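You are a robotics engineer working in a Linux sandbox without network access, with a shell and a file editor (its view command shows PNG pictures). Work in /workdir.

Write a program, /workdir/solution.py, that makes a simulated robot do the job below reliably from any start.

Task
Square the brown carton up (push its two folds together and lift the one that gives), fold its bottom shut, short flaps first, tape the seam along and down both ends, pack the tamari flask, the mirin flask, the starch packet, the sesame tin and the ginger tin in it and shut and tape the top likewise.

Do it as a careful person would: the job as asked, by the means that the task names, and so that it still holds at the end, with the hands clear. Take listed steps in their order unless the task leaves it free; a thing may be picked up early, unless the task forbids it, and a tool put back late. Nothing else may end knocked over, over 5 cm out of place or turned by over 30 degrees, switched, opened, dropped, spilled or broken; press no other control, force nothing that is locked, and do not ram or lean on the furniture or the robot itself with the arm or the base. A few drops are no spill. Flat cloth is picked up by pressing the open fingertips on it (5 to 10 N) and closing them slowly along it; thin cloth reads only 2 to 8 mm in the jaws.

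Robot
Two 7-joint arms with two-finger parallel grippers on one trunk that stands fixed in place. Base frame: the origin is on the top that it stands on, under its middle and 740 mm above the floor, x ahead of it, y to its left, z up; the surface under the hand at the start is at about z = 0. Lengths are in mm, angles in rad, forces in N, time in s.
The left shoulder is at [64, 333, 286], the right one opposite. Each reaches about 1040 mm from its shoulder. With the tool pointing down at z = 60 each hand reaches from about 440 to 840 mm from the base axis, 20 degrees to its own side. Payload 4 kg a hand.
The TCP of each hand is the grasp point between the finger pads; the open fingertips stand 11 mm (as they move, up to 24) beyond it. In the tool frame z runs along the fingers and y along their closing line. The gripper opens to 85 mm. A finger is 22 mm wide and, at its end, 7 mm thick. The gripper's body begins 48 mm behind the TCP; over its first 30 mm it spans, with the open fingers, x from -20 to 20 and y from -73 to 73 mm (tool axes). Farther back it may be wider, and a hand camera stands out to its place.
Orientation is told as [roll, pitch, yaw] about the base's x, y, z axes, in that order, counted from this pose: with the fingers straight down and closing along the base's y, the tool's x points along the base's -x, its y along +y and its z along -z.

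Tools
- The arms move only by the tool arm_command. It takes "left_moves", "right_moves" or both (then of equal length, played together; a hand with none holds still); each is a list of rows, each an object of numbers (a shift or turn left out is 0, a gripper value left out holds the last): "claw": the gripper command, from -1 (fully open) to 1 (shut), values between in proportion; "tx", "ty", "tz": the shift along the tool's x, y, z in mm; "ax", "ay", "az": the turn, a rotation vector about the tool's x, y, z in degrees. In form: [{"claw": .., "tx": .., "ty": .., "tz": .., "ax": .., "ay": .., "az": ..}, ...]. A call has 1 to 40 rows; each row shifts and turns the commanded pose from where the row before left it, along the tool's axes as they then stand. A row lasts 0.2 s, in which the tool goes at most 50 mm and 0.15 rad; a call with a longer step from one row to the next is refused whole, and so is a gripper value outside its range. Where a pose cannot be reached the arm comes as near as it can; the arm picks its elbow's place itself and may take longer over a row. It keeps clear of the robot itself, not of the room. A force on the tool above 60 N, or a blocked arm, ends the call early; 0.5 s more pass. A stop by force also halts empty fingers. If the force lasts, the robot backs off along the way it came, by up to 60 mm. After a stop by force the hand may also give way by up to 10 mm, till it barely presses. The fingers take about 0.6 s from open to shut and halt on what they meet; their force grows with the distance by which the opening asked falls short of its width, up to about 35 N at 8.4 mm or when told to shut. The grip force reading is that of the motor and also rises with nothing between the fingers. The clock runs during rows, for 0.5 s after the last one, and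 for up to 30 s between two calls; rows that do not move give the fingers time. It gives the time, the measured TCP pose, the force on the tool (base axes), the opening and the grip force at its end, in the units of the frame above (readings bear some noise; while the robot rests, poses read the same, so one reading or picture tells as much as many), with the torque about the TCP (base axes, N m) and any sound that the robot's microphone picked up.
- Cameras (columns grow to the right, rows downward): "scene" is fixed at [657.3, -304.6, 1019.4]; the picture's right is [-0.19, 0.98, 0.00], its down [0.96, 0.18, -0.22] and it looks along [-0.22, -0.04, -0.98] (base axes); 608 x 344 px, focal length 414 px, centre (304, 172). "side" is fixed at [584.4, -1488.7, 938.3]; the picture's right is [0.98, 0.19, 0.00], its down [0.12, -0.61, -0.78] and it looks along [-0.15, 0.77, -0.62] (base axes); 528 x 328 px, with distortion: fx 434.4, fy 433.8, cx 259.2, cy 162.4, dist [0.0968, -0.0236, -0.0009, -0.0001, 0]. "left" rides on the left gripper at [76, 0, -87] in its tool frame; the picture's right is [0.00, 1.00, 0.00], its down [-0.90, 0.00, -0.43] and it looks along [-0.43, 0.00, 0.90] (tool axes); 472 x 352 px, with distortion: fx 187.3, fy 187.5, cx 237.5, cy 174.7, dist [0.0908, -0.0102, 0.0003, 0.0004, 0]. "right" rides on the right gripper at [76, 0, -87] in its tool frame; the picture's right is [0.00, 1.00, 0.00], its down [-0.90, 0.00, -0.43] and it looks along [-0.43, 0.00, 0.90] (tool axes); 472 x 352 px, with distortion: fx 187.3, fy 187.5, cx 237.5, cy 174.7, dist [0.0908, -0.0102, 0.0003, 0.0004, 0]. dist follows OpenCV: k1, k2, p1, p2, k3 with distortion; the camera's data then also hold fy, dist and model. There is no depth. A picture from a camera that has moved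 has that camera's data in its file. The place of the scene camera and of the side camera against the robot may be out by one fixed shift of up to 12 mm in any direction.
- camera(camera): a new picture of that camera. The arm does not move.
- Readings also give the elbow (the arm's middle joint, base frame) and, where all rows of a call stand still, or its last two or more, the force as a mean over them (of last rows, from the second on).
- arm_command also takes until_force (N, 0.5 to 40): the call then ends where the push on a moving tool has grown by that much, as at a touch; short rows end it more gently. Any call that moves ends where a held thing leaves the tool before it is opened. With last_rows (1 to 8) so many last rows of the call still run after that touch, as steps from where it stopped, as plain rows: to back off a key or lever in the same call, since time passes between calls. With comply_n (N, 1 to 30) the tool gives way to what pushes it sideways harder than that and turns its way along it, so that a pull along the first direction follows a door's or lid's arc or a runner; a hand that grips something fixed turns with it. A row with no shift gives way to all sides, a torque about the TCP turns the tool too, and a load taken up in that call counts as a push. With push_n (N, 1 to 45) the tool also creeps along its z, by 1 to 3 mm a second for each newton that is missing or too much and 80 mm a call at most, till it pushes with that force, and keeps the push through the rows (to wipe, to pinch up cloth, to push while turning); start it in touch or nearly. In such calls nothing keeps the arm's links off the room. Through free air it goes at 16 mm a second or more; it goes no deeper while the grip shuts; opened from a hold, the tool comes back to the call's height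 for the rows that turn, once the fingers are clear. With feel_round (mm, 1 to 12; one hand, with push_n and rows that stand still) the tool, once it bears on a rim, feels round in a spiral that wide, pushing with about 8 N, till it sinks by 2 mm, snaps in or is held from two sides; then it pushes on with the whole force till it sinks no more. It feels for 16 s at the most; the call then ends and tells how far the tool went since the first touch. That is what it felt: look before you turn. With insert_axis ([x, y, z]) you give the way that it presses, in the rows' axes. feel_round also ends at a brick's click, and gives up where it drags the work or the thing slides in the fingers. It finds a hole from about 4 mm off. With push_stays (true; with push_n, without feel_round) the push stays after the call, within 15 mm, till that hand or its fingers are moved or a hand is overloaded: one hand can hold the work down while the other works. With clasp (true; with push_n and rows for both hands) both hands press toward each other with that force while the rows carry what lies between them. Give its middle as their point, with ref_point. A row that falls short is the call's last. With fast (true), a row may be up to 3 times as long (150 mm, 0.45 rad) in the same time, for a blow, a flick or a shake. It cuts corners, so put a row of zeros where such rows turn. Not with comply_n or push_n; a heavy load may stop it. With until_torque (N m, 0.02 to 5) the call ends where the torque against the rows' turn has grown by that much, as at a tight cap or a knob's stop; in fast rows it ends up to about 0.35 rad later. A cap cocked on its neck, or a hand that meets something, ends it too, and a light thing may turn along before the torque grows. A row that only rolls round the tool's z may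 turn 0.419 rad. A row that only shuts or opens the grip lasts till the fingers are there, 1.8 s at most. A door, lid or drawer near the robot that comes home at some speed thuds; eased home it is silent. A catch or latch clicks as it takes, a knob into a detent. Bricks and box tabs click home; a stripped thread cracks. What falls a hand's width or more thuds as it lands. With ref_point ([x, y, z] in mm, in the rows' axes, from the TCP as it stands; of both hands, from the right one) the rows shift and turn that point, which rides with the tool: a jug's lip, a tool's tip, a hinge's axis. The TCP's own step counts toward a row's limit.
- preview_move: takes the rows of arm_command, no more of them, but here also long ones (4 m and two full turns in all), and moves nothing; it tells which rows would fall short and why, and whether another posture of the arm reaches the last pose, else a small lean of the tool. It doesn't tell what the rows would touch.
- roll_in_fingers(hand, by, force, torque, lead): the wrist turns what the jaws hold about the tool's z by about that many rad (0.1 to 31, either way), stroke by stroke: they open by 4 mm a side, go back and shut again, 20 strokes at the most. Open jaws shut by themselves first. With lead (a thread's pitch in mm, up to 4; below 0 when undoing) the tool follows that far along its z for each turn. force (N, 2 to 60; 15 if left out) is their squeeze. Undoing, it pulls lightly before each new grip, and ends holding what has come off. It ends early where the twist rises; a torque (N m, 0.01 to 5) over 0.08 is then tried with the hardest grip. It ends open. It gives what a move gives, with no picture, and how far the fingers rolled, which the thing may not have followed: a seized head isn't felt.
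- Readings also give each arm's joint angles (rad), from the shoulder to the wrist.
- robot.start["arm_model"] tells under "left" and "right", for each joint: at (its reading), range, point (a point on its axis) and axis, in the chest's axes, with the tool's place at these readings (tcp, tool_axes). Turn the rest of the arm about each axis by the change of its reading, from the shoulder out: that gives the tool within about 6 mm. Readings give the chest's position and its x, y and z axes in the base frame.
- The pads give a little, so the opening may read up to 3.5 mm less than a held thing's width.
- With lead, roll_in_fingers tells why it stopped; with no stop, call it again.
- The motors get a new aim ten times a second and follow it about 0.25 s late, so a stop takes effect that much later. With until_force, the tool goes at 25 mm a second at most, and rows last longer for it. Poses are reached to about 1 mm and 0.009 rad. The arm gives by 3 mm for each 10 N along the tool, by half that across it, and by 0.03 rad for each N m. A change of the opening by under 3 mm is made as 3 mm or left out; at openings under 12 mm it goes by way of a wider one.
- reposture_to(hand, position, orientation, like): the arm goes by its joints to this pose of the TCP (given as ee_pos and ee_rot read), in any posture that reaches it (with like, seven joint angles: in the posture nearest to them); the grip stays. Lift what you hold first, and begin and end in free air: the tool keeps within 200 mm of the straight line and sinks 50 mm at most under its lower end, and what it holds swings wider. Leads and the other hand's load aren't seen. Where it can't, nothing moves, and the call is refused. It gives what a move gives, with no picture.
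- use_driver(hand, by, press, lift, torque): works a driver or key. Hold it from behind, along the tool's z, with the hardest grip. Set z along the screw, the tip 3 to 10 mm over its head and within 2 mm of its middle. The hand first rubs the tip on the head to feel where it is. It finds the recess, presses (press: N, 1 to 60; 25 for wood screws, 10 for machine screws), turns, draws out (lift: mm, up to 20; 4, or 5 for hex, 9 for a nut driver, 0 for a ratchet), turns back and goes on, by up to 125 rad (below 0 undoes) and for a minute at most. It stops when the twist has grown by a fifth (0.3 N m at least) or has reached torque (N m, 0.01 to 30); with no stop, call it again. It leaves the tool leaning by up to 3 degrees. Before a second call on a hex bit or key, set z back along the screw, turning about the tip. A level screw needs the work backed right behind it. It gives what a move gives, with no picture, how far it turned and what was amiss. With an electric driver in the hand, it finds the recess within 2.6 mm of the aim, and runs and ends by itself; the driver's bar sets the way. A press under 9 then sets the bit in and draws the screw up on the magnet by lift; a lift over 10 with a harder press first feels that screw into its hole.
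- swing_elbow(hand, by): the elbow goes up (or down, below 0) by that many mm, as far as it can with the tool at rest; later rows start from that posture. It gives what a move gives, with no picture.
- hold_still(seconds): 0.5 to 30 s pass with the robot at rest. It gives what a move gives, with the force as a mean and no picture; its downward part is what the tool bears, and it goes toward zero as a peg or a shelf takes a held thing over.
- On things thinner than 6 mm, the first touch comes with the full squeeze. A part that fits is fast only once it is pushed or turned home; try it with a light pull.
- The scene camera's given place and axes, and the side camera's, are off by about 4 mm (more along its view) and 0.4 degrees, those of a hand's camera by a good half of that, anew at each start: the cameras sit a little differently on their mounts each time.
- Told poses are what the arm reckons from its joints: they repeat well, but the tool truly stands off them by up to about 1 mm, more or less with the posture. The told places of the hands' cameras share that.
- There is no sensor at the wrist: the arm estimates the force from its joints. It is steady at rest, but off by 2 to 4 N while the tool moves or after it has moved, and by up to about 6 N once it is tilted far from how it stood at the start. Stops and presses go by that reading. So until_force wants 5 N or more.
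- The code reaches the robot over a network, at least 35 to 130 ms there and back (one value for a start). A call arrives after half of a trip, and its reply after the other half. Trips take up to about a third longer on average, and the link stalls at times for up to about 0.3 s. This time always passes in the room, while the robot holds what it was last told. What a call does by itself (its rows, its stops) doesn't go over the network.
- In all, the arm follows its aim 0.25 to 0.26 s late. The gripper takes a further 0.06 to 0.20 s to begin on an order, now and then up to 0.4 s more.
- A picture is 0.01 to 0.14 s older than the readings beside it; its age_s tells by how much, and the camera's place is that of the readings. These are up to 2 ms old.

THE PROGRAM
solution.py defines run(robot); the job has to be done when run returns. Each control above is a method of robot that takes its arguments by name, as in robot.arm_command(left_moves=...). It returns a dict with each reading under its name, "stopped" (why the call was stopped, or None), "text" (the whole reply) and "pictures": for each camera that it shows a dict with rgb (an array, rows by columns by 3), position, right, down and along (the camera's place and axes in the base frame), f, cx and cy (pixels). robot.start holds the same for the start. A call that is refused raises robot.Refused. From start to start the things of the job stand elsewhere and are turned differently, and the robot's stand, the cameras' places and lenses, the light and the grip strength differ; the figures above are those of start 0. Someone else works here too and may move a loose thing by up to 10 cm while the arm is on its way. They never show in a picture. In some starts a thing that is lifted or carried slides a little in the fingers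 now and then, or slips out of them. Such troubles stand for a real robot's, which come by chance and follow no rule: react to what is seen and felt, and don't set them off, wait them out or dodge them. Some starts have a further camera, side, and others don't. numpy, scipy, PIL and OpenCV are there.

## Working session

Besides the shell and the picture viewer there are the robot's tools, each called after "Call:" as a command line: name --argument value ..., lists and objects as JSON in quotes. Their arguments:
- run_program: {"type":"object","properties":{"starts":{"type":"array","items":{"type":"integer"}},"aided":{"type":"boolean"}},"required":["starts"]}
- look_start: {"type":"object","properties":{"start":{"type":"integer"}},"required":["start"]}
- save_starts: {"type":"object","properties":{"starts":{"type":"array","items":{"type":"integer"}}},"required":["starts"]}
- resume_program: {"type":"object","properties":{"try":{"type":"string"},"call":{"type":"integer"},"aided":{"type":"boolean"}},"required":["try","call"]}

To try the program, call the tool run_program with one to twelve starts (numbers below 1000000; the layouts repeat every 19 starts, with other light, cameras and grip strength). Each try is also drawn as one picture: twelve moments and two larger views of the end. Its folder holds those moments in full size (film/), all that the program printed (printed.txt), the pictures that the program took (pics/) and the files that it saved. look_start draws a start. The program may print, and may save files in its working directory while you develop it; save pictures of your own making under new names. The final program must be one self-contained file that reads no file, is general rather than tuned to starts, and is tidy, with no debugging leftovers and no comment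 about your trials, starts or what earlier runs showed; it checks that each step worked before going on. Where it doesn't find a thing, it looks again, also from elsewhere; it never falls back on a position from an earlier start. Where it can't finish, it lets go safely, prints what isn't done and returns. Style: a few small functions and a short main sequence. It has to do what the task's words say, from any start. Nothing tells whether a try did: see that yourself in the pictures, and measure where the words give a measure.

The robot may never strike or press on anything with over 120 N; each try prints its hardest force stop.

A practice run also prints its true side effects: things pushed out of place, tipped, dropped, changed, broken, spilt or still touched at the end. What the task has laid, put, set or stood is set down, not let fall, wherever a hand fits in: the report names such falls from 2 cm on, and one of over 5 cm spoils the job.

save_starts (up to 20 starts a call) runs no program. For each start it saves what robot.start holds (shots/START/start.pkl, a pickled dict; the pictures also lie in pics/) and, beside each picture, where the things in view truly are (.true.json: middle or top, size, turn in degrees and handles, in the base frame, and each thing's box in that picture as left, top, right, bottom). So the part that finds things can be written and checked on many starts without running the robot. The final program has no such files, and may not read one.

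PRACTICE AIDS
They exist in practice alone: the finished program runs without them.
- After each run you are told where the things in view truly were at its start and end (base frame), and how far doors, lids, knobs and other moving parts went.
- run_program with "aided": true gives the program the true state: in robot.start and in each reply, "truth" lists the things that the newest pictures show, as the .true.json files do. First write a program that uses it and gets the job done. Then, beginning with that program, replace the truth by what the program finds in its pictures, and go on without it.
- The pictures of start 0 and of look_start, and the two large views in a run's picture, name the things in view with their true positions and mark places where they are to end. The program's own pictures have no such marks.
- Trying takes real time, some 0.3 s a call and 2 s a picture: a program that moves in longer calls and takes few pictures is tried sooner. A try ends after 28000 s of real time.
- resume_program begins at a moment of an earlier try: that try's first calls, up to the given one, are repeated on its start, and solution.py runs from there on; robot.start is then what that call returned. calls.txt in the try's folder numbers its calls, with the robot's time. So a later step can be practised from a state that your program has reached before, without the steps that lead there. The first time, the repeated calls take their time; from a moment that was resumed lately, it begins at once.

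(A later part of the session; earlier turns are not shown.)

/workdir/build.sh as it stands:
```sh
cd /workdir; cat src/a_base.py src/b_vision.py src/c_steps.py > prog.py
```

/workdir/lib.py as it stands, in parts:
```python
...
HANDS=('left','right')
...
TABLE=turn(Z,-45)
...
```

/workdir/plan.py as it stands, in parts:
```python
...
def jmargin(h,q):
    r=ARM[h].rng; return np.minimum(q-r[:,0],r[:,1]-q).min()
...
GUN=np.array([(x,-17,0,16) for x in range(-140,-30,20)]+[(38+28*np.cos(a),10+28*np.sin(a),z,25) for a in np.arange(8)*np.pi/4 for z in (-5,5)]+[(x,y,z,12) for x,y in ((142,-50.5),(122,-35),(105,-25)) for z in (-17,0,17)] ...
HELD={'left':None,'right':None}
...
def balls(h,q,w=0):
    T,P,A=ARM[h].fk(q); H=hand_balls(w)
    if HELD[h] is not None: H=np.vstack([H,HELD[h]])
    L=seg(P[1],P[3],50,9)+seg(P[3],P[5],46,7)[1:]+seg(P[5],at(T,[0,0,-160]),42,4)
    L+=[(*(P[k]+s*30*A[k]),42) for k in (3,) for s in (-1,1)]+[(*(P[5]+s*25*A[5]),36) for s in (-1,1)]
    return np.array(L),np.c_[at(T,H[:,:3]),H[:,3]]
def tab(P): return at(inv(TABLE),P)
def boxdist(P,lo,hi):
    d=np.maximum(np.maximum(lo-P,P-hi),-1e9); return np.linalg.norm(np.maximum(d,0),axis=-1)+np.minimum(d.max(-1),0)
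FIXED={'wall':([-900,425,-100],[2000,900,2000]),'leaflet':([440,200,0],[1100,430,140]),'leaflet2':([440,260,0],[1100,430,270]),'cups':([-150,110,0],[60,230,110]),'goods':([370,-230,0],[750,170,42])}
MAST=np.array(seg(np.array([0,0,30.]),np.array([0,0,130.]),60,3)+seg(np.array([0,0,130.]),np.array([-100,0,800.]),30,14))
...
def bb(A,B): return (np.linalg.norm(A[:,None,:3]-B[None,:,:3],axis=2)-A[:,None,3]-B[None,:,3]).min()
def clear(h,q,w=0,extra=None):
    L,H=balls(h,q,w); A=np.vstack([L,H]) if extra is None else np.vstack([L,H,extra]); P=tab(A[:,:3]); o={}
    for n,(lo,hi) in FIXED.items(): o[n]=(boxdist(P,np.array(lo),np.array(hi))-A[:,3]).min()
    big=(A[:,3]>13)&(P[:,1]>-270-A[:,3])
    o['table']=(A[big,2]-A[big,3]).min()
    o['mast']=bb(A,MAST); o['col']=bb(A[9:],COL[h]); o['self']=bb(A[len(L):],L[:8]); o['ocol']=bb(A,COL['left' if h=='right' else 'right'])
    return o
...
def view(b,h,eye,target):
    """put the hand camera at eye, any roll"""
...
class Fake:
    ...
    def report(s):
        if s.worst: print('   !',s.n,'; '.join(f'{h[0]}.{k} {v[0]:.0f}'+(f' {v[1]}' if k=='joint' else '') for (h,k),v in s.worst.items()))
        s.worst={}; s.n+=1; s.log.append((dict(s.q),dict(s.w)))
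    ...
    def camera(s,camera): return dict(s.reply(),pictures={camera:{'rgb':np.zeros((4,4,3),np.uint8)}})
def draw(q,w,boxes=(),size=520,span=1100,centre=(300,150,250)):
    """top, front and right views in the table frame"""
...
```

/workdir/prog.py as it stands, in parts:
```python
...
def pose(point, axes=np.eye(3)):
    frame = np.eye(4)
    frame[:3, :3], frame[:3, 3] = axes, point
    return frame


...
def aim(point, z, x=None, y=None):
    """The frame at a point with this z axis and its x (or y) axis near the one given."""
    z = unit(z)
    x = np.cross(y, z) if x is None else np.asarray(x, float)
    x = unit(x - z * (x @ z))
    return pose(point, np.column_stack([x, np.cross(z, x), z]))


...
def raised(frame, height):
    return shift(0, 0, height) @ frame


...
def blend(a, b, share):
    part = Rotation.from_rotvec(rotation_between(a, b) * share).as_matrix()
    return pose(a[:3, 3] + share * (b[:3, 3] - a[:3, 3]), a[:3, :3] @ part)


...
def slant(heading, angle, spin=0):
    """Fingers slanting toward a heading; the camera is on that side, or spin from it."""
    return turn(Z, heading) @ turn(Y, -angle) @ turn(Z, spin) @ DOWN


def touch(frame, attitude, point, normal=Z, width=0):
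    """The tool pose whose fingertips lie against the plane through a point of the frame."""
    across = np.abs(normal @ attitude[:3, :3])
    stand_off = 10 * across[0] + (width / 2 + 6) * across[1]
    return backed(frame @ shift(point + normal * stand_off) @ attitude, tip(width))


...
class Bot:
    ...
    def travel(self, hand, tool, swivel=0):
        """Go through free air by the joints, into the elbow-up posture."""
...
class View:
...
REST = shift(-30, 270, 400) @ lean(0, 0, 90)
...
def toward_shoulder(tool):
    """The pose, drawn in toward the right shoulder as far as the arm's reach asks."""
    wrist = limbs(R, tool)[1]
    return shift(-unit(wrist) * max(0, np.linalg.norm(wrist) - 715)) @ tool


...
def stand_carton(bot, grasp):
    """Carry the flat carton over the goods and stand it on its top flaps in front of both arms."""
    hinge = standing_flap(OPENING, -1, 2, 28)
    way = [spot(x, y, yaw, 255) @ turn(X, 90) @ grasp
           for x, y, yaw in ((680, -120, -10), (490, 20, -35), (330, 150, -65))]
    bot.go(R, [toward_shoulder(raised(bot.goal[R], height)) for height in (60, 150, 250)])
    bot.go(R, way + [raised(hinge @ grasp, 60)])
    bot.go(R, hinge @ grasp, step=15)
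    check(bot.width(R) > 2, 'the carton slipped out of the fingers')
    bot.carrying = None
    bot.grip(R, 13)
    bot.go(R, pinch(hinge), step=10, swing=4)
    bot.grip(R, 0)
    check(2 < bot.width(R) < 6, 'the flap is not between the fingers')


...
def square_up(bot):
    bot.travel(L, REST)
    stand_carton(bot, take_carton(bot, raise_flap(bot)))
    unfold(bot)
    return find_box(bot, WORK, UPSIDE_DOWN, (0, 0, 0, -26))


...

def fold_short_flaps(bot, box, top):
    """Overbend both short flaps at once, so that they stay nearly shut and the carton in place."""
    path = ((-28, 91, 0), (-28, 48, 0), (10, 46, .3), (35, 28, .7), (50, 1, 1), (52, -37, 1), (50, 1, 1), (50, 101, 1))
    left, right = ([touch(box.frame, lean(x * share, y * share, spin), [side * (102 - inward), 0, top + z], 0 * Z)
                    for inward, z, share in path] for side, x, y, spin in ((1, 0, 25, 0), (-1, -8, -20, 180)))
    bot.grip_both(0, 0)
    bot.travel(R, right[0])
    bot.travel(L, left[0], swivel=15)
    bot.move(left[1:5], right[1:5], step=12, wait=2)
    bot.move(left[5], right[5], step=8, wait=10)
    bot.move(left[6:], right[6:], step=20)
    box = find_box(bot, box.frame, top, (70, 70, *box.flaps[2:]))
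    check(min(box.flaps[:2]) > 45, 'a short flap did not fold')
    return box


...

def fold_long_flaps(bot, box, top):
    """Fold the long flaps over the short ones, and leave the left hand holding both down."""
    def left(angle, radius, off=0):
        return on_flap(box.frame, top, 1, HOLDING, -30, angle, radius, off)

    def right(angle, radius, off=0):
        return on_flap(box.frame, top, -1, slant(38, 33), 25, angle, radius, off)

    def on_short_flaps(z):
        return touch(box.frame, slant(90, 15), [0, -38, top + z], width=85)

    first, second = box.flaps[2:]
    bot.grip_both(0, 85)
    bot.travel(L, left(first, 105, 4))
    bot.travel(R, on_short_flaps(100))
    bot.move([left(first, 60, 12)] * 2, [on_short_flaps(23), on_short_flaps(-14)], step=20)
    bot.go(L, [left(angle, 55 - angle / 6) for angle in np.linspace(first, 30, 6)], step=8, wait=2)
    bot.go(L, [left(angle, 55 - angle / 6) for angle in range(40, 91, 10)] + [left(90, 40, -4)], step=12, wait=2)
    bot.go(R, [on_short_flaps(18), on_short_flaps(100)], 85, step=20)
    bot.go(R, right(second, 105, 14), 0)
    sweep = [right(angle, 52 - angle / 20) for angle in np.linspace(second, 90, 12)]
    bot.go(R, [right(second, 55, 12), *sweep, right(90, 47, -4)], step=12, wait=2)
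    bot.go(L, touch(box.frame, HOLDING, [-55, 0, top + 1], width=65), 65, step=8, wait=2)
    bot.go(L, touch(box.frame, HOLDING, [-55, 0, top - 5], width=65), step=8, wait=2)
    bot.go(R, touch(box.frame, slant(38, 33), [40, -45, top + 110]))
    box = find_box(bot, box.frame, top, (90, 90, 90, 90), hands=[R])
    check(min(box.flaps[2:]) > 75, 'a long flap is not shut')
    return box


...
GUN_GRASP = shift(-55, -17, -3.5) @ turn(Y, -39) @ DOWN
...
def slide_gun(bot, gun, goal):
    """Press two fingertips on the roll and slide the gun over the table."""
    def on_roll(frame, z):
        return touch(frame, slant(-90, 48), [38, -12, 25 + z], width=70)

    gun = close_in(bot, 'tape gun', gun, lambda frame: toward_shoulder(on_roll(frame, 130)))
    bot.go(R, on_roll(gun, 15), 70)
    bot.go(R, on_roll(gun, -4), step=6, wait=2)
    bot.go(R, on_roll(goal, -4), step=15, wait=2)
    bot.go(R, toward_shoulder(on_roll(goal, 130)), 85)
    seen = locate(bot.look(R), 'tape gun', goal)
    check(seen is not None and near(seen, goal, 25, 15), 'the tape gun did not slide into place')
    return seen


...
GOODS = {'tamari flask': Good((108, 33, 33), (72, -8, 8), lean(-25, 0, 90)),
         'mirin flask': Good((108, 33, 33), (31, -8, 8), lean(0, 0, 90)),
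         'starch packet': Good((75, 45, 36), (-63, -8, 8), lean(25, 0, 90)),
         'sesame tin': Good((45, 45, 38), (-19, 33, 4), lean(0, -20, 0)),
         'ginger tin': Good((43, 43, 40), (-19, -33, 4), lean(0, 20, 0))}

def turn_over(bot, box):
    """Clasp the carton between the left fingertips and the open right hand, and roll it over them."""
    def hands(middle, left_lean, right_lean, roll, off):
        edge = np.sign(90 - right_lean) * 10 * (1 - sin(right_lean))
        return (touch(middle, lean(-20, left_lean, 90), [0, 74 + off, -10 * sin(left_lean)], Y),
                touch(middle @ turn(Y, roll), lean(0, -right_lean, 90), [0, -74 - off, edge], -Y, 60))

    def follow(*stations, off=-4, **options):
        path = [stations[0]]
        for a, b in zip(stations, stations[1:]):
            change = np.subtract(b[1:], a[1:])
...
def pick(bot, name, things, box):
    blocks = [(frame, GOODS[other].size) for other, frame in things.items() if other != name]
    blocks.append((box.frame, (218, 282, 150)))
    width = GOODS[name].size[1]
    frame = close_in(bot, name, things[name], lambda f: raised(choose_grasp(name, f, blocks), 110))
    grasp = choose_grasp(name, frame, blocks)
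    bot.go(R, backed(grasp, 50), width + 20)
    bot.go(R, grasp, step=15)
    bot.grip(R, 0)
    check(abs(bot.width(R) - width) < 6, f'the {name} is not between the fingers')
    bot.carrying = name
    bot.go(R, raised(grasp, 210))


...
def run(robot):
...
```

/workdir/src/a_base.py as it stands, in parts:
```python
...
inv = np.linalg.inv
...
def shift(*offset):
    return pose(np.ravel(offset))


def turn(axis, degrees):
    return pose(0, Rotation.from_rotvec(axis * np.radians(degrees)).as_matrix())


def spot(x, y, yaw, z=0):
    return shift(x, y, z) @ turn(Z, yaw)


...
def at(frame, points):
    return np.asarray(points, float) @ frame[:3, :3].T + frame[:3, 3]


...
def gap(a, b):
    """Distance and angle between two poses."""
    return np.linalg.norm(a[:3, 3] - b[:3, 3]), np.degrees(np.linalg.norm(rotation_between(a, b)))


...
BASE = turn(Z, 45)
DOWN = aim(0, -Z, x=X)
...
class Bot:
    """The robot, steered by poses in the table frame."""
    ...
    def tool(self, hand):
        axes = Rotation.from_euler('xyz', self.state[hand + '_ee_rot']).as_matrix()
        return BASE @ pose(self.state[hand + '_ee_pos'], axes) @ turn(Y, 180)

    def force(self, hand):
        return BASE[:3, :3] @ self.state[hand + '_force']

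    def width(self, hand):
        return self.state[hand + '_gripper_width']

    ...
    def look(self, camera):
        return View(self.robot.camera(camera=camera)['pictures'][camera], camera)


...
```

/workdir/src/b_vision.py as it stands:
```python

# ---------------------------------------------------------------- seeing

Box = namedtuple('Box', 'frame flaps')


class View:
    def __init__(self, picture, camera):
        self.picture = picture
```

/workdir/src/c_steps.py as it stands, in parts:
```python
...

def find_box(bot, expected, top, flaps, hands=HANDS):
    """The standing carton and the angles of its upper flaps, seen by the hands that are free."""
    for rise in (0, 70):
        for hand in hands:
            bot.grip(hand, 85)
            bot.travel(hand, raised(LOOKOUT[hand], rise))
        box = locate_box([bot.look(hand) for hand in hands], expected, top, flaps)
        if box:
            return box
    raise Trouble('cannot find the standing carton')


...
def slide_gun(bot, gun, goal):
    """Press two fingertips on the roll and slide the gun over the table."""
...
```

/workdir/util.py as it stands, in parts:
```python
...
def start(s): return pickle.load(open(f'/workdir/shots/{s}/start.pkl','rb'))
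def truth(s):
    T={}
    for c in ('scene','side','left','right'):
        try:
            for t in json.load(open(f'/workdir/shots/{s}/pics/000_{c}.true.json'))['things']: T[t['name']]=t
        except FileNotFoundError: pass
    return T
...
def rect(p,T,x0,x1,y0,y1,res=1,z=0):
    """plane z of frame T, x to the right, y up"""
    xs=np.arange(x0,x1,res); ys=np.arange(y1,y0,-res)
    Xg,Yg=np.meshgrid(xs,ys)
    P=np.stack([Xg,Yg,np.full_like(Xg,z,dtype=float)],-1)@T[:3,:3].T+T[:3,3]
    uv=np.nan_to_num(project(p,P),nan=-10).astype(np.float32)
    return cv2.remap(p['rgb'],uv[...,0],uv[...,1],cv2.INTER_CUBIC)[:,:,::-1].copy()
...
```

```bash
cd /workdir; cat > dev.py <<'E'
"""logging, and the true state in place of chosen seeing functions"""
import sys, pickle, os, numpy as np, cv2, traceback
import prog as P
from prog import *
import util
np.set_printoptions(precision=1,suppress=True,linewidth=250)
N=[0]; LOG=[None]; BOT=[None]
def log(*a):
    print(*a,file=LOG[0],flush=True)
def where():
    f=[l for l in traceback.extract_stack() if l.filename.endswith('prog.py') and l.name not in ('call','move','go','grip','grip_both','travel','look','run','<listcomp>','attempt','roll','follow')]
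    return f'{f[-1].name}:{f[-1].lineno}' if f else ''
def xyy(F): return None if F is None else np.array([F[0,3],F[1,3],np.degrees(np.arctan2(F[1,0],F[0,0]))])
def tframe(t,name):
    if name=='carton':
        c=t.get('brown carton inside')
        return c and BASE@spot(*c['top'][:2],c['yaw'])@shift(70,42,0)
    c=t.get('red tape gun' if name=='tape gun' else name)
    return c and BASE@spot(*c['centre'][:2],c['yaw'],29 if name=='tape gun' else 0)
def merged(views):
    t={}
    for v in views: t.update(v.truth)
    return t
def tbox(t,expected,top,flaps):
    c=t.get('brown carton inside')
    if not c: return None
    y0=xyy(expected)[2]; F=spot(*at(BASE,c['top'])[:2],y0+(c['yaw']+45-y0+90)%180-90); a=list(flaps); known=[0]*4
    for n,v in t.items():
        if n.endswith('flap'):
            p=at(inv(F)@BASE,v['pivot'])
            if p[2]>top-20: i=(0 if p[0]>0 else 1) if abs(p[0])>80 else (2 if p[1]>0 else 3); a[i]=v['now']; known[i]=1
    b=Box(F,tuple(a)); tbox.known=known; return b
def rough_gun(p):
    im=util.rect(p,inv(BASE),850,1300,-250,250,res=2,z=54).astype(float); b,g,r=im.transpose(2,0,1)
    m=((r>1.45*g)&(abs(g-b)<.22*r)&(r>90)).astype(np.uint8); d=cv2.distanceTransform(m,cv2.DIST_L2,3); i,j=np.unravel_index(d.argmax(),d.shape)
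    return spot(850+2*j+10,250-2*i-38,90,29)
def t_search_table(views,names):
    t=merged(views); o={n:tframe(t,n) for n in names}
    if 'tape gun' in names and o['tape gun'] is None: o['tape gun']=rough_gun(views[0].picture)
    return {n:f for n,f in o.items() if f is not None}
def t_locate(view,name,frame):
    f=tframe(view.truth,name)
    if f is not None and name in GOODS and abs((xyy(f)[2]-xyy(frame)[2]+180)%360-180)>90: f=f@turn(Z,180)
    return f
def t_locate_box(views,expected,top,flaps): return tbox(merged(views),expected,top,flaps)
def gun_hand(x,z,a): return shift(x,-17,z)@turn(Y,-a)@DOWN
def t_gun_grasp(view,tool):
    t=view.truth.get('red tape gun')
    if not t: return GUN_GRASP
    c,k=at(inv(tool)@BASE,[t['centre'],t['handles'][0]]); d=c-k; a=np.degrees(np.arctan2(d[2],d[0])); e=-at(gun_hand(0,0,a),c); return gun_hand(e[0],e[2],a)
def t_is_taped(*a): return True
def t_is_inside(*a): return True
def brief(r):
    if isinstance(r,dict): return {k:brief(v) for k,v in r.items()}
    if isinstance(r,Box): return f'{xyy(r.frame)} {np.round(r.flaps)}'
    if isinstance(r,np.ndarray) and r.shape==(4,4): return f'{xyy(r)}' if abs(r[2,2]-1)<1e-6 else f'{r[:3,3]} a{np.degrees(np.arctan2(r[0,2],-r[2,2])):.1f}'
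    return r
def carton(t):
    c=t.get('brown carton')
    return '' if not c else f"[{at(BASE,c['centre'])} yaw {c['yaw']+45} tilt {c['tilt']} "+' '.join(''.join(w[0] for w in n.split()[2:])+'=%.0f'%v['now'] for n,v in sorted(t.items()) if 'now' in v and 'carton' in n)+']'
SEE=('search_table','locate','locate_box','gun_grasp','is_taped','is_inside')
def plain(a):
    if isinstance(a,P.View): return dict(picture=a.picture,truth=a.truth,camera=a.name,width=a.jaws)
    if isinstance(a,Box): return dict(box=tuple(a))
    return [plain(x) for x in a] if isinstance(a,list) else a
def install(truthful=SEE):
    if hasattr(P,'_orig'): return
    P._orig=1; LOG[0]=open('log.txt','w'); os.makedirs('see',exist_ok=True)
    call=Bot.call
    def logged(s,control,**k):
        BOT[0]=s; w=where()
        try: r=call(s,control,**k)
        except Trouble as e: log(w,'TROUBLE',e); raise
        hs=[h for h in HANDS if h+'_moves' in k or k.get('hand')==h]; st=s.state; N[0]+=1
        log(f"#{N[0]} {st['t']:.0f}s {w}",*[f"{h[0].upper()}{s.tool(h)[:3,3].round()} e{gap(s.tool(h),s.goal[h])[0]:.0f} F{s.force(h)} w{s.width(h):.1f}" for h in hs],*[l for l in st['text'].split('\n') if l.startswith('heard')],r or '')
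        if r: print(f"#{N[0]}",w,r)
        pickle.dump({k:v for k,v in st.items() if k!='pictures'},open('end.state','wb'))
        return r
    Bot.call=logged
    def look(s,camera):
        r=s.robot.camera(camera=camera); N[0]+=1; v=P.View(r['pictures'][camera],camera,s.width(camera) if camera in HANDS else None)
        v.picture=r['pictures'][camera]; v.truth={t['name']:t for t in r.get('truth',[])}; v.name=camera; v.jaws=s.width(camera) if camera in HANDS else None; return v
    Bot.look=look
    def wrap(name):
        own=getattr(P,name,None); true=globals()['t_'+name]
        def f(*a):
            w=where(); views=a[0] if isinstance(a[0],list) else [a[0]]; t=merged(views)
            r=(true if name in truthful else own)(*a)
            pickle.dump(dict(fn=name,where=w,args=[plain(x) for x in a],result=plain(r)),open(f'see/{N[0]:03d}_{name}.pkl','wb'))
            log(f'   #{N[0]} {w} {name}',a[1] if name in ('locate','is_inside') else '',brief(r),('TRUE',brief(true(*a))) if t and name not in truthful and not name.startswith('is_') else '',carton(t) if name in ('locate_box','is_taped') or (name=='locate' and a[1]=='carton') else '')
            if name=='is_inside': log('      ',[(n[:3],at(inv(a[2].frame)@BASE,t[n]['centre']).round().tolist(),t[n].get('tilt')) for n in GOODS if n in t and t[n]['centre'][2]<100 and np.abs(at(inv(a[2].frame)@BASE,t[n]['centre'])).max()<110])
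            return r
        setattr(P,name,f)
    for n in SEE: wrap(n)
def go(robot,main=None,truthful=SEE):
    install(truthful)
    try: (main or P.run)(robot); print('done')
    except Trouble as e: w=[f'{l.name}:{l.lineno}' for l in traceback.extract_tb(e.__traceback__) if l.filename.endswith('prog.py')]; print('TROUBLE',e,w); log('TROUBLE',e,w)
E
cat > dry.py <<'E'
"""dry.py layouts...: the whole program on the fake robot"""
import sys,os,pickle,traceback,numpy as np
import plan, util, prog as P, dev
from prog import *
from plan import Fake,boxdist,balls,bb,clear,jmargin,tab
plan.FIXED.update({'leaflet':([440,200,0],[1100,430,70]),'leaflet2':([440,240,0],[1100,430,140]),'leaflet3':([440,280,0],[1100,430,205]),'leaflet4':([440,315,0],[1100,430,270])}); plan.FIXED.pop('goods')
os.makedirs('/tmp/dry',exist_ok=True); os.chdir('/tmp/dry')
W={}; LIM=float(os.environ.get('LIM',12))
class F2(Fake):
    def check(s,hands):
        b=W['bot']
        for h in hands:
            if h=='right': plan.HELD[h]=None if not b or b.carrying!='tape gun' else np.c_[at(inv(GUN_GRASP),plan.GUN[:,:3]),plan.GUN[:,3]]
            c=clear(h,s.q[h],s.w[h]); c['joint']=jmargin(h,s.q[h])*100; c.pop('table') if b and b.carrying=='tape gun' else 0
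            c['arms']=bb(*[np.vstack(balls(k,s.q[k],s.w[k])) for k in HANDS])
            A=np.vstack(balls(h,s.q[h],s.w[h])); A=A[A[:,3]>(0 if s.trav else 20)]; Pt=tab(A[:,:3])
            for n,f in W['things'].items():
                if n in GOODS and (not b or b.carrying!=n): z=np.array(GOODS[n].size); c[n[:3]]=(boxdist(at(inv(f),Pt),-z*[.5,.5,0],z*[.5,.5,1])-A[:,3]).min()
            if W.get('box') and s.trav:
                (F,fl),top=W['box']; Q=at(inv(F),Pt); d=[boxdist(Q,np.array([-104,-74,0]),np.array([104,74,top]))]
                for i,a in enumerate(fl):
                    G=turn(Z,(0,180,90,-90)[i])@shift(102 if i<2 else 72,0,top-2)@turn(Y,-a); hw=70 if i<2 else 100
                    d.append(boxdist(at(inv(G),Q),np.array([-2,-hw,0]),np.array([2,hw,72])))
                c['box']=(np.min(d,axis=0)-A[:,3]).min()+8
            for k,v in c.items():
                if v<s.worst.get((h,k),(LIM,))[0]: s.worst[h,k]=(v,s.q[h].round(2).tolist())
    def report(s):
        if s.worst: W['msgs'].append(f'{s.n} {dev.where()} '+'; '.join(f'{h[0]}.{k} {v[0]:.0f}'+(f' {v[1]}' if k=='joint' else '') for (h,k),v in s.worst.items()))
        s.worst={}; s.n+=1; s.log.append((dict(s.q),dict(s.w)))
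    def arm_command(s,**k): s.trav=False; return Fake.arm_command(s,**k)
    def reposture_to(s,**k): s.trav=True; return Fake.reposture_to(s,**k)
oi=Bot.__init__
def init(s,r): oi(s,r); W['bot']=s
Bot.__init__=init; Bot.look=lambda s,c:None
oc=P.check
P.check=lambda g,c: None if 'fingers' in str(c) else oc(g,c)
P.search_table=lambda v,names:{n:W['things'][n] for n in names}
P.locate=lambda v,n,f:W['things'][n]
def lb(v,e,top,fl): W['box']=(Box(e,tuple(fl)),top); return W['box'][0]
P.locate_box=lb; P.gun_grasp=lambda *a:GUN_GRASP; P.is_taped=lambda *a:True
def ins(v,n,b): W['things'].pop(n); return True
P.is_inside=ins
sg=P.slide_gun
def slide(bot,gun,goal):
    ol=P.locate; k=[0]
    def l(v,n,f):
        k[0]+=1
        if k[0]==2: W['things'][n]=goal
        return W['things'][n]
    P.locate=l
    try: return sg(bot,gun,goal)
    finally: P.locate=ol
P.slide_gun=slide
for n in ('fold_short_flaps','fold_long_flaps','splay','unsplay','turn_over'):
    pass
seen={}
for k in map(int,sys.argv[1:]):
    st=util.start(k); t=util.truth(k); f=F2(st)
    W.clear(); W.update(bot=None,msgs=[],things={n:dev.tframe(t,n) for n in ['carton',*GOODS]}); W['things']['tape gun']=dev.rough_gun(st['pictures']['scene'])
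    print('== layout',k,'gun',dev.xyy(W['things']['tape gun']))
    try: P.run(f)
    except Exception as e: print('ERR',repr(e),[f'{l.name}:{l.lineno}' for l in traceback.extract_tb(e.__traceback__) if 'prog' in l.filename],{h:f.q[h].round(2).tolist() for h in HANDS})
    for m in W['msgs']:
        key=m.split(' ',1)[1].split('[')[0]
        if key not in seen: print('  ',m)
        seen[key]=1
    pickle.dump(f.log,open('/tmp/dry/log.pkl','wb')); print('   t %.0f calls %d'%(f.t,f.n))
E
sed -i 's/def __init__(self, picture, camera):/def __init__(self, picture, camera, jaws):/' src/b_vision.py; sed -i "s/return View(self.robot.camera(camera=camera)\['pictures'\]\[camera\], camera)/picture = self.robot.camera(camera=camera)['pictures'][camera]\n        return View(picture, camera, self.width(camera) if camera in HANDS else None)/" src/a_base.py
python - <<'E'
import re
s=open('/workdir/util.py').read()
s+='''
'''
E
cat > dv.py <<'E'
import sys
from plan import *
G=pickle.load(open('/tmp/dry/log.pkl','rb')); ims=[]
WORK=TABLE@shift(250,145,0)@turn(Z,120)
for k in sys.argv[1:]:
    q,w=G[int(k)]; print(k,q['left'].round(2).tolist(),q['right'].round(2).tolist()); ims.append(draw(q,w,[(WORK,(-104,-74,0),(104,74,100))],size=420,span=1300,centre=(400,100,300)))
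cv2.imwrite('v/m.png',np.vstack(ims))
E
sh build.sh; time python dry.py 3
```

```text
== layout 3 gun [970.  20.  90.]
   8 raise_flap:373 r.table 12
   24 unfold:431 l.arms 5
   25 unfold:432 l.arms 10
   51 fold_long_flaps:496 r.arms 5
   56 fold_long_flaps:502 r.arms 8
   67 run_tape:580 r.joint 4 [0.44, 0.55, -0.08, 1.08, -0.67, 2.0, -0.78]
   68 run_tape:582 r.joint 6 [0.51, 0.61, -0.08, 1.04, -0.73, 1.98, -0.9]
   78 run_tape:594 r.joint 4 [-1.17, 0.45, -0.96, 1.78, -0.23, 2.0, 0.16]
   80 stow_gun:553 r.joint 12 [-1.26, 0.63, -1.29, 1.67, -0.15, 1.92, -0.05]
   96 turn_over:649 r.joint 8 [-0.11, 1.04, 0.51, 2.03, -0.87, 1.97, 1.5]
   146 pick:731 r.joint 9 [-0.33, 0.51, -0.03, 2.44, -0.15, 0.32, -0.34]
   147 pick:732 r.joint 9 [-0.33, 0.51, -0.03, 2.44, -0.15, 0.32, -0.34]
   195 find_box:328 l.arms -21
   196 find_box:327 r.arms -5
   197 find_box:328 r.arms -16
   201 bend_long_flaps:682 l.cups 1
   235 fold_long_flaps:496 r.arms 6
   262 run_tape:594 r.joint 10 [-0.41, 0.36, 0.13, 1.89, -0.23, 1.95, 0.67]
   t 634 calls 276
real	0m5.896s
user	0m5.889s
sys	0m0.079s
```

```bash
cd /workdir; sed -i 's/def find_box(bot, expected, top, flaps, hands=HANDS):/def find_box(bot, expected, top, flaps, hands=(R, L)):/' src/c_steps.py; sh build.sh; LIM=8 python dry.py 3 0 1 2 4 5 6 7 8 9 10 11 12 13 14 15 16 17 18 2>&1 | cut -c1-200
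```

```text
== layout 3 gun [970.  20.  90.]
   24 unfold:431 l.arms 5
   51 fold_long_flaps:496 r.arms 5
   67 run_tape:580 r.joint 4 [0.44, 0.55, -0.08, 1.08, -0.67, 2.0, -0.78]
   68 run_tape:582 r.joint 6 [0.51, 0.61, -0.08, 1.04, -0.73, 1.98, -0.9]
   78 run_tape:594 r.joint 4 [-1.17, 0.45, -0.96, 1.78, -0.23, 2.0, 0.16]
   96 turn_over:649 r.joint 8 [-0.11, 1.04, 0.51, 2.03, -0.87, 1.97, 1.5]
   201 bend_long_flaps:682 l.cups 1
   235 fold_long_flaps:496 r.arms 6
   t 634 calls 276
== layout 0 gun [1002.   -4.   90.]
   10 raise_flap:375 r.leaflet3 7
   138 pick:731 r.joint 7 [-0.63, 0.49, 0.0, 2.46, -0.0, 0.18, 1.39]
   139 pick:732 r.joint 7 [-0.63, 0.49, 0.0, 2.46, -0.0, 0.18, 1.39]
   164 pick:731 r.leaflet 4
   t 652 calls 286
== layout 1 gun [1028.  -22.   90.]
   16 stand_carton:411 r.joint 4 [-1.17, 1.05, -0.03, 0.69, -0.85, 2.0, 0.5]
   t 653 calls 286
== layout 2 gun [1106.   40.   90.]
   70 fetch_gun:546 r.leaflet 6
   86 stow_gun:555 r.leaflet 6
   87 stow_gun:556 r.leaflet 6
   t 655 calls 286
== layout 4 gun [1002.   28.   90.]
   164 pick:731 r.leaflet -5
   t 652 calls 286
== layout 5 gun [1052.  -64.   90.]
   0 square_up:443 l.wall -17
   t 652 calls 286
== layout 6 gun [974.  42.  90.]
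ERR Trouble('out of reach') ['run:775', 'square_up:444', 'stand_carton:411', 'go:245', 'move:242', 'check:23'] {'left': [0.82, -0.37, 0.0, 1.84, 0.0, 1.67, -1.6], 'right': [-0.69, 0.86, -0.47, 0.7, 0.
   12 take_carton:397 r.joint 7 [-0.54, 1.15, 0.0, 0.47, -0.16, 1.98, 1.22]
   t 33 calls 17
== layout 7 gun [1050.  -36.   90.]
   t 653 calls 286
== layout 8 gun [1110.  -18.   90.]
   t 656 calls 286
== layout 9 gun [966. -58.  90.]
   8 raise_flap:373 r.leaflet3 -6
   9 raise_flap:374 r.leaflet3 3
   10 raise_flap:375 r.leaflet3 -6
   122 bend_long_flaps:682 l.cups -10
   133 pick:731 r.joint 6 [-0.51, 0.54, 0.06, 2.47, 0.27, 0.39, 0.24]
   134 pick:732 r.joint 6 [-0.51, 0.54, 0.06, 2.47, 0.27, 0.39, 0.24]
   172 pick:731 r.leaflet2 -4
   173 pick:732 r.leaflet2 -4
   201 bend_long_flaps:682 l.joint 5 [1.57, 0.12, 0.01, 2.48, 0.52, 0.59, 0.42]; l.cups 1
   t 633 calls 276
== layout 10 gun [1126.  -12.   90.]
   285 slide_gun:527 r.joint 6 [-0.1, 1.18, 1.11, 0.89, 2.05, -0.66, -3.0]
   t 656 calls 286
== layout 11 gun [1158.  -34.   90.]
   0 square_up:443 l.wall -2
   285 slide_gun:527 r.joint 4 [-0.19, 1.28, 1.29, 0.72, 1.88, -0.78, -3.02]
   t 656 calls 286
== layout 12 gun [1020.   18.   90.]
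   t 653 calls 286
== layout 13 gun [1002.   38.   90.]
   86 stow_gun:555 r.leaflet 8
   87 stow_gun:556 r.leaflet 8
   t 652 calls 286
== layout 14 gun [1060.  -46.   90.]
   177 pick:731 r.leaflet 0; r.leaflet2 0
   178 pick:732 r.leaflet2 0
   t 653 calls 286
== layout 15 gun [1114.   14.   90.]
   t 655 calls 286
== layout 16 gun [986. -22.  90.]
   127 bend_long_flaps:682 l.cups 4
   t 652 calls 286
== layout 17 gun [1078.  -16.   90.]
   t 654 calls 286
== layout 18 gun [1042.   20.   90.]
   127 bend_long_flaps:682 l.cups 5
   t 653 calls 286
```

```bash
cd /workdir; cat > ed.py <<'E'
"""ed.sub(file, old, new): exact single replacement"""
def sub(f,*pairs):
    p=f'/workdir/src/{f}.py'; s=open(p).read()
    for old,new in zip(pairs[::2],pairs[1::2]):
        assert s.count(old)==1,(s.count(old),old); s=s.replace(old,new)
    open(p,'w').write(s)
    open('/workdir/prog.py','w').write(''.join(open(f'/workdir/src/{n}.py').read() for n in ('a_base','b_vision','c_steps')))
E
python - <<'E'
from ed import sub
sub('c_steps',
"""    bot.go(R, [toward_shoulder(raised(bot.goal[R], height)) for height in (60, 150, 250)])
    bot.go(R, way + [raised(hinge @ grasp, 60)])
""","""    lying = bot.goal[R] @ inv(grasp)
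    hanging = aim([*lying[:2, 3], 255], np.cross(lying[:3, 0], Z), y=Z)
    bot.go(R, [toward_shoulder(pose(blend(lying, hanging, rise)[:3, 3], blend(lying, hanging, share)[:3, :3]) @ grasp)
               for rise, share in ((.15, .05), (.6, .4), (1, 1))])
    for tool in (*way, raised(hinge @ grasp, 60)):
        bot.travel(R, tool)
""",
"""        return touch(frame, slant(-90, 48), [38, -12, 25 + z], width=70)
""","""        return touch(frame, slant(-90, np.clip((frame[0, 3] - 930) / 5, 15, 52)), [38, -12, 25 + z], width=70)
""",
"""    bot.go(R, on_roll(goal, -4), step=15, wait=2)
""","""    bot.go(R, [on_roll(blend(gun, goal, share), -4) for share in np.linspace(0, 1, 16)], step=15, wait=2)
""",
"""    bot.travel(L, REST)
    stand_carton""","""    bot.go(L, pose([240, 220, 380], bot.goal[L][:3, :3]))
    bot.travel(L, REST)
    stand_carton""",
"""    blocks.append((box.frame, (218, 282, 150)))
""","""    blocks += [(box.frame, (218, 282, 150)), BACK_OF_TABLE]
""",
"""

def turn_over(""","""BACK_OF_TABLE = shift(800, 190, 0) @ turn(X, -27) @ shift(0, 50, 0), (720, 100, 300)


def turn_over(""")
s=open('dry.py').read()
s=s.replace("plan.FIXED.update({'leaflet':([440,200,0],[1100,430,70]),'leaflet2':([440,240,0],[1100,430,140]),'leaflet3':([440,280,0],[1100,430,205]),'leaflet4':([440,315,0],[1100,430,270])}); plan.FIXED.pop('goods')","[plan.FIXED.pop(k) for k in ('goods','leaflet','leaflet2')]")
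s=s.replace("            if W.get('box') and s.trav:","            AA=np.vstack(balls(h,s.q[h],s.w[h])); z=np.array(BACK_OF_TABLE[1]); c['leaflet']=(boxdist(at(inv(BACK_OF_TABLE[0]),tab(AA[:,:3])),-z*[.5,.5,0],z*[.5,.5,1])-AA[:,3]).min()\n            if W.get('box') and s.trav:")
open('dry.py','w').write(s)
E
LIM=8 python dry.py 3 0 1 2 4 5 6 7 8 9 10 11 12 13 14 15 16 17 18 2>&1 | grep -v "   t " | cut -c1-200
```

```text
== layout 3 gun [970.  20.  90.]
   28 unfold:435 l.arms 5
   55 fold_long_flaps:501 r.arms 5
   71 run_tape:585 r.joint 4 [0.44, 0.55, -0.08, 1.08, -0.67, 2.0, -0.78]
   72 run_tape:587 r.joint 6 [0.51, 0.61, -0.08, 1.04, -0.73, 1.98, -0.9]
   82 run_tape:599 r.joint 4 [-1.17, 0.45, -0.96, 1.78, -0.23, 2.0, 0.16]
   100 turn_over:655 r.joint 8 [-0.11, 1.04, 0.51, 2.03, -0.87, 1.97, 1.5]
   205 bend_long_flaps:688 l.cups 1
   239 fold_long_flaps:501 r.arms 6
== layout 0 gun [1002.   -4.   90.]
   142 pick:737 r.joint 7 [-0.63, 0.49, 0.0, 2.46, -0.0, 0.18, 1.39]
   143 pick:738 r.joint 7 [-0.63, 0.49, 0.0, 2.46, -0.0, 0.18, 1.39]
== layout 1 gun [1028.  -22.   90.]
== layout 2 gun [1106.   40.   90.]
   74 fetch_gun:551 r.leaflet 5
   91 stow_gun:561 r.leaflet 1
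== layout 4 gun [1002.   28.   90.]
   168 pick:737 r.leaflet 5
== layout 5 gun [1052.  -64.   90.]
== layout 6 gun [974.  42.  90.]
   13 take_carton:397 r.joint 7 [-0.54, 1.15, 0.0, 0.47, -0.16, 1.98, 1.22]
   69 fetch_gun:551 r.leaflet 3
   86 stow_gun:561 r.leaflet -1
== layout 7 gun [1050.  -36.   90.]
== layout 8 gun [1110.  -18.   90.]
== layout 9 gun [966. -58.  90.]
   9 raise_flap:373 r.leaflet 5
   11 raise_flap:375 r.leaflet 1
   126 bend_long_flaps:688 l.cups -10
   137 pick:737 r.joint 6 [-0.51, 0.54, 0.06, 2.47, 0.27, 0.39, 0.24]
   138 pick:738 r.joint 6 [-0.51, 0.54, 0.06, 2.47, 0.27, 0.39, 0.24]
   205 bend_long_flaps:688 l.joint 5 [1.57, 0.12, 0.01, 2.48, 0.52, 0.59, 0.42]; l.cups 1
== layout 10 gun [1126.  -12.   90.]
== layout 11 gun [1158.  -34.   90.]
== layout 12 gun [1020.   18.   90.]
== layout 13 gun [1002.   38.   90.]
   74 fetch_gun:551 r.leaflet 7
   91 stow_gun:561 r.leaflet 2
== layout 14 gun [1060.  -46.   90.]
== layout 15 gun [1114.   14.   90.]
== layout 16 gun [986. -22.  90.]
   131 bend_long_flaps:688 l.cups 4
== layout 17 gun [1078.  -16.   90.]
== layout 18 gun [1042.   20.   90.]
   131 bend_long_flaps:688 l.cups 5
```

```bash
cd /workdir; python - <<'E'
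from ed import sub
sub('c_steps',"""        gun = slide_gun(bot, gun, spot(GUN_REACH, gun[1, 3], 90, gun[2, 3]))
""","""        gun = slide_gun(bot, gun, GUN_AT_HAND)
""","GUN_REACH = 950\n","GUN_AT_HAND = spot(950, -25, 90, 29)\n")
E
cat > solution.py <<'E'
import sys; sys.path.insert(0,'/workdir')
import dev
def run(robot): dev.go(robot)
E
LIM=2 python dry.py 2 11 | cut -c1-200
```

```text
== layout 2 gun [1106.   40.   90.]
   t 670 calls 290
== layout 11 gun [1158.  -34.   90.]
   t 670 calls 290
```

Call:
run_program --starts '[3,11]' --aided true

```text
start 3: the program ran to its end; ended at 53 s after 20 calls; force stops 0; side effects: none; picture: runs/054_start3/film.png
truly, at the start (base frame, mm): brown carton middle [422.0, -502.0, 2.0], turned -53.0 degrees; tamari flask middle [211.0, -491.0, 17.0], turned -105.0 degrees; brown carton inside top [389.0, -527.0, 74.0], turned -53.0 degrees; mirin flask middle [281.0, -375.0, 17.0], turned -45.0 degrees; starch packet middle [331.0, -287.0, 18.0], turned 30.0 degrees; sesame tin middle [398.0, -211.0, 19.0], turned -22.0 degrees; ginger tin middle [503.0, -323.0, 20.0], turned -163.0 degrees; brown carton left wall middle [404.0, -478.0, 8.0], turned to 2.0 degrees (shut 90.0, open 0.0); brown carton left bottom flap middle [340.0, -526.0, 8.0], turned to 0.0 degrees (shut 90.0, open 0.0); brown carton left top flap middle [468.0, -430.0, 8.0], turned to 0.0 degrees (shut 90.0, open 0.0); brown carton front bottom flap middle [355.0, -552.0, 2.0], turned to 0.0 degrees (shut 90.0, open 0.0); brown carton front top flap middle [490.0, -452.0, 2.0], turned to 0.0 degrees (shut 90.0, open 0.0); brown carton back wall middle [506.0, -614.0, 11.0], turned to 178.0 degrees (shut 90.0, open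 0.0); brown carton back bottom flap middle [439.0, -664.0, 11.0], turned to 0.0 degrees (shut 90.0, open 0.0); brown carton back top flap middle [573.0, -564.0, 11.0], turned to 0.0 degrees (shut 90.0, open 0.0); brown carton right wall middle [524.0, -639.0, 4.0], turned to 2.0 degrees (shut 90.0, open 0.0)
truly, at the end (base frame, mm): brown carton middle [430.0, -480.0, 2.0], turned -47.0 degrees; tamari flask middle [211.0, -491.0, 17.0], turned -105.0 degrees; brown carton inside top [399.0, -509.0, 74.0], turned -47.0 degrees; mirin flask middle [281.0, -375.0, 17.0], turned -45.0 degrees; starch packet middle [331.0, -287.0, 18.0], turned 30.0 degrees; sesame tin middle [398.0, -211.0, 19.0], turned -22.0 degrees; ginger tin middle [503.0, -323.0, 20.0], turned -163.0 degrees; brown carton back bottom flap middle [465.0, -639.0, 15.0], turned to -7.1 degrees (shut 90.0, open 0.0); brown carton right bottom flap middle [488.0, -659.0, 5.0], turned to 0.8 degrees (shut 90.0, open 0.0); brown carton back wall middle [526.0, -582.0, 11.0], turned to 178.0 degrees (shut 90.0, open 0.0); brown carton right wall middle [547.0, -604.0, 4.0], turned to 2.0 degrees (shut 90.0, open 0.0); brown carton front bottom flap middle [369.0, -537.0, 2.0], turned to 0.7 degrees (shut 90.0, open 0.0); brown carton left bottom flap middle [351.0, -513.0, 8.0], turned to -0.3 degrees (shut 90.0, open 0.0); brown carton right top flap middle [605.0, -549.0, 4.0], turned to 0.3 degrees (shut 90.0, open 0.0); brown carton left wall middle [409.0, -458.0, 8.0], turned to 2.0 degrees (shut 90.0, open 0.0); brown carton back top flap middle [587.0, -525.0, 11.0], turned to 0.0 degrees (shut 90.0, open 0.0)
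truly, parts that move: brown carton left wall turns from 90 (shut) to 0 (open) degrees: 2 at the start, 2 to 2 on the way, 2 at the end; brown carton left bottom flap turns from 90 (shut) to 0 (open) degrees: 0 at the start, -0.3 to 0 on the way, -0.3 at the end; brown carton left top flap turns from 90 (shut) to 0 (open) degrees: 0 at the start, 0 to 0 on the way, 0 at the end; brown carton front bottom flap turns from 90 (shut) to 0 (open) degrees: 0 at the start, 0 to 0.8 on the way, 0.7 at the end; brown carton front top flap turns from 90 (shut) to 0 (open) degrees: 0 at the start, 0 to 0 on the way, 0 at the end; brown carton back wall turns from 90 (shut) to 0 (open) degrees: 178 at the start, 178 to 178 on the way, 178 at the end; brown carton back bottom flap turns from 90 (shut) to 0 (open) degrees: 0 at the start, -29.3 to 0 on the way, -7.1 at the end; brown carton back top flap turns from 90 (shut) to 0 (open) degrees: 0 at the start, 0 to 0 on the way, 0 at the end
TROUBLE the flap is not between the fingers ['run:781', 'square_up:449', 'take_carton:401', 'check:23']

start 11: the program ran to its end; ended at 55 s after 21 calls; force stops 0; side effects: none; picture: runs/054_start11/film.png
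truly, at the start (base frame, mm): brown carton middle [510.0, -629.0, 2.0], turned -45.0 degrees; tamari flask middle [225.0, -512.0, 17.0], turned -172.0 degrees; brown carton inside top [480.0, -658.0, 74.0], turned -45.0 degrees; mirin flask middle [347.0, -388.0, 17.0], turned 107.0 degrees; starch packet middle [482.0, -446.0, 18.0], turned 135.0 degrees; sesame tin middle [394.0, -518.0, 19.0], turned 68.0 degrees; ginger tin middle [556.0, -355.0, 20.0], turned -20.0 degrees; brown carton left wall middle [489.0, -607.0, 8.0], turned to 2.0 degrees (shut 90.0, open 0.0); brown carton left bottom flap middle [432.0, -664.0, 8.0], turned to 0.0 degrees (shut 90.0, open 0.0); brown carton front bottom flap middle [451.0, -688.0, 2.0], turned to 0.0 degrees (shut 90.0, open 0.0); brown carton left top flap middle [545.0, -551.0, 8.0], turned to 0.0 degrees (shut 90.0, open 0.0); brown carton front top flap middle [569.0, -569.0, 2.0], turned to 0.0 degrees (shut 90.0, open 0.0); brown carton back wall middle [609.0, -728.0, 11.0], turned to 178.0 degrees (shut 90.0, open 0.0); brown carton back bottom flap middle [549.0, -787.0, 11.0], turned to 0.0 degrees (shut 90.0, open 0.0); brown carton back top flap middle [668.0, -668.0, 11.0], turned to 0.0 degrees (shut 90.0, open 0.0); brown carton right wall middle [630.0, -749.0, 4.0], turned to 2.0 degrees (shut 90.0, open 0.0)
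truly, at the end (base frame, mm): tamari flask middle [225.0, -512.0, 17.0], turned -172.0 degrees; brown carton inside top [508.0, -628.0, 74.0], turned -45.0 degrees; mirin flask middle [347.0, -388.0, 17.0], turned 107.0 degrees; starch packet middle [482.0, -446.0, 18.0], turned 135.0 degrees; sesame tin middle [394.0, -518.0, 19.0], turned 68.0 degrees; ginger tin middle [556.0, -355.0, 20.0], turned -20.0 degrees; brown carton back bottom flap middle [578.0, -756.0, 16.0], turned to -9.4 degrees (shut 90.0, open 0.0); brown carton right bottom flap middle [601.0, -775.0, 5.0], turned to 0.7 degrees (shut 90.0, open 0.0); brown carton front bottom flap middle [478.0, -658.0, 2.0], turned to 0.8 degrees (shut 90.0, open 0.0); brown carton back wall middle [637.0, -697.0, 11.0], turned to 178.0 degrees (shut 90.0, open 0.0); brown carton left bottom flap middle [460.0, -634.0, 8.0], turned to -0.3 degrees (shut 90.0, open 0.0); brown carton right wall middle [658.0, -719.0, 4.0], turned to 2.0 degrees (shut 90.0, open 0.0); brown carton left wall middle [516.0, -577.0, 8.0], turned to 2.0 degrees (shut 90.0, open 0.0); brown carton back top flap middle [696.0, -638.0, 11.0], turned to 0.0 degrees (shut 90.0, open 0.0); brown carton right top flap middle [714.0, -662.0, 4.0], turned to 0.0 degrees (shut 90.0, open 0.0); brown carton front top flap middle [597.0, -539.0, 2.0], turned to 0.0 degrees (shut 90.0, open 0.0)
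truly, parts that move: brown carton left wall turns from 90 (shut) to 0 (open) degrees: 2 at the start, 2 to 2 on the way, 2 at the end; brown carton left bottom flap turns from 90 (shut) to 0 (open) degrees: 0 at the start, -0.3 to 0 on the way, -0.3 at the end; brown carton front bottom flap turns from 90 (shut) to 0 (open) degrees: 0 at the start, 0 to 0.8 on the way, 0.8 at the end; brown carton left top flap turns from 90 (shut) to 0 (open) degrees: 0 at the start, 0 to 0 on the way, 0 at the end; brown carton front top flap turns from 90 (shut) to 0 (open) degrees: 0 at the start, 0 to 0 on the way, 0 at the end; brown carton back wall turns from 90 (shut) to 0 (open) degrees: 178 at the start, 178 to 178 on the way, 178 at the end; brown carton back bottom flap turns from 90 (shut) to 0 (open) degrees: 0 at the start, -29.2 to 0 on the way, -9.4 at the end; brown carton back top flap turns from 90 (shut) to 0 (open) degrees: 0 at the start, 0 to 0 on the way, 0 at the end
#12 raise_flap:373 stopped in row 6 (right hand): the held thing left the tool; the commanded pose is now the measured one
TROUBLE the flap is not between the fingers ['run:781', 'square_up:449', 'take_carton:401', 'check:23']
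```

```bash
cd /workdir; cat runs/054_start3/log.txt | cut -c1-220; grep -l "raise_flap\|straddle" runs/*/solution.py; ls runs/03[0-5]*/ | head -60 | tr '\n' ' '
```

```text
#1 1s square_up:447 L[239. 220. 380.] e1 F[ 0.6 -0.6  0.4] w85.2 
#2 13s square_up:448 L[-30. 270. 400.] e0 F[ 0.8  0.1 -0.1] w85.2 
#3 14s survey:302 R[659. -62. 257.] e0 F[0. 0. 0.] w85.2 
#4 26s survey:304 R[ 740. -104.  368.] e0 F[ 1.2 -0.4 -0.5] w85.2 
   #6 survey:306 search_table  {'carton': '[722.9 -65.7  -8. ]'}  
#7 32s close_in:315 R[ 771. -157.  149.] e0 F[0.6 0.6 1.7] w85.2 
   #8 close_in:316 locate carton [722.9 -65.7  -8. ]  [[653.4 -56.6   2. ] yaw -8.0 tilt 0 bbf=0 btf=0 bw=178 fbf=0 lbf=0 lw=2 rbf=-0 rtf=-0 rw=2]
#9 34s raise_flap:369 R[ 771. -155.   17.] e4 F[-1.2  2.3  8.2] w86.0 
#10 35s raise_flap:370 R[ 772. -155.   20.] e4 F[-1.3 -0.5  8.4] w78.0 
#11 37s raise_flap:373 R[ 774. -144.   38.] e4 F[ 0.3 -2.7  5.7] w75.6 
#12 39s raise_flap:373 R[ 774. -132.   43.] e1 F[ 3.3 -0.8  2.1] w71.6 
#13 41s raise_flap:373 R[ 776. -124.   50.] e5 F[ 0.1 -3.  10.6] w68.0 
#14 42s raise_flap:374 R[ 774. -131.   54.] e1 F[2.  0.  1.4] w85.6 
#15 44s raise_flap:375 R[ 772. -146.  172.] e1 F[3.1 0.3 0.3] w85.2 
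#16 45s take_carton:396 R[ 772. -146.  173.] e0 F[2.1 0.3 0.8] w28.4 
#17 50s take_carton:397 R[ 773. -208.  131.] e1 F[-0.1 -0.1  0.2] w28.4 
#18 51s take_carton:398 R[ 774. -209.   62.] e1 F[ 0.4 -1.2 -1.1] w28.4 
#19 52s take_carton:399 R[ 778. -171.   39.] e1 F[-0.6 -1.6  2.8] w28.4 
#20 53s take_carton:400 R[ 779. -170.   38.] e0 F[-0.8 -0.4  0.1] w0.0 
TROUBLE the flap is not between the fingers ['run:781', 'square_up:449', 'take_carton:401', 'check:23']
runs/029_start3/solution.py
runs/030_start3/solution.py
runs/030_start3/: above.pkl above.png calls.txt film film.png lifted.pkl lifted.png paths.log pics pinched.pkl pinched.png printed.txt solution.py start.state stood.pkl stood.png  runs/031_start3/: calls.txt down.pkl down.png film film.png free.pkl free.png paths.log pics printed.txt r100.pkl r100.png r120.pkl r120.png r60.pkl r60.png r80.pkl r80.png shut.pkl shut.png solution.py start.state t110.pkl t110.png t130.pkl t130.png t15.pkl t15.png t150.pkl t150.png t30.pkl t30.png t60.pkl t60.png t90.pkl t90.png  runs/032_start3/: 135.pkl 135.png calls.txt 
```

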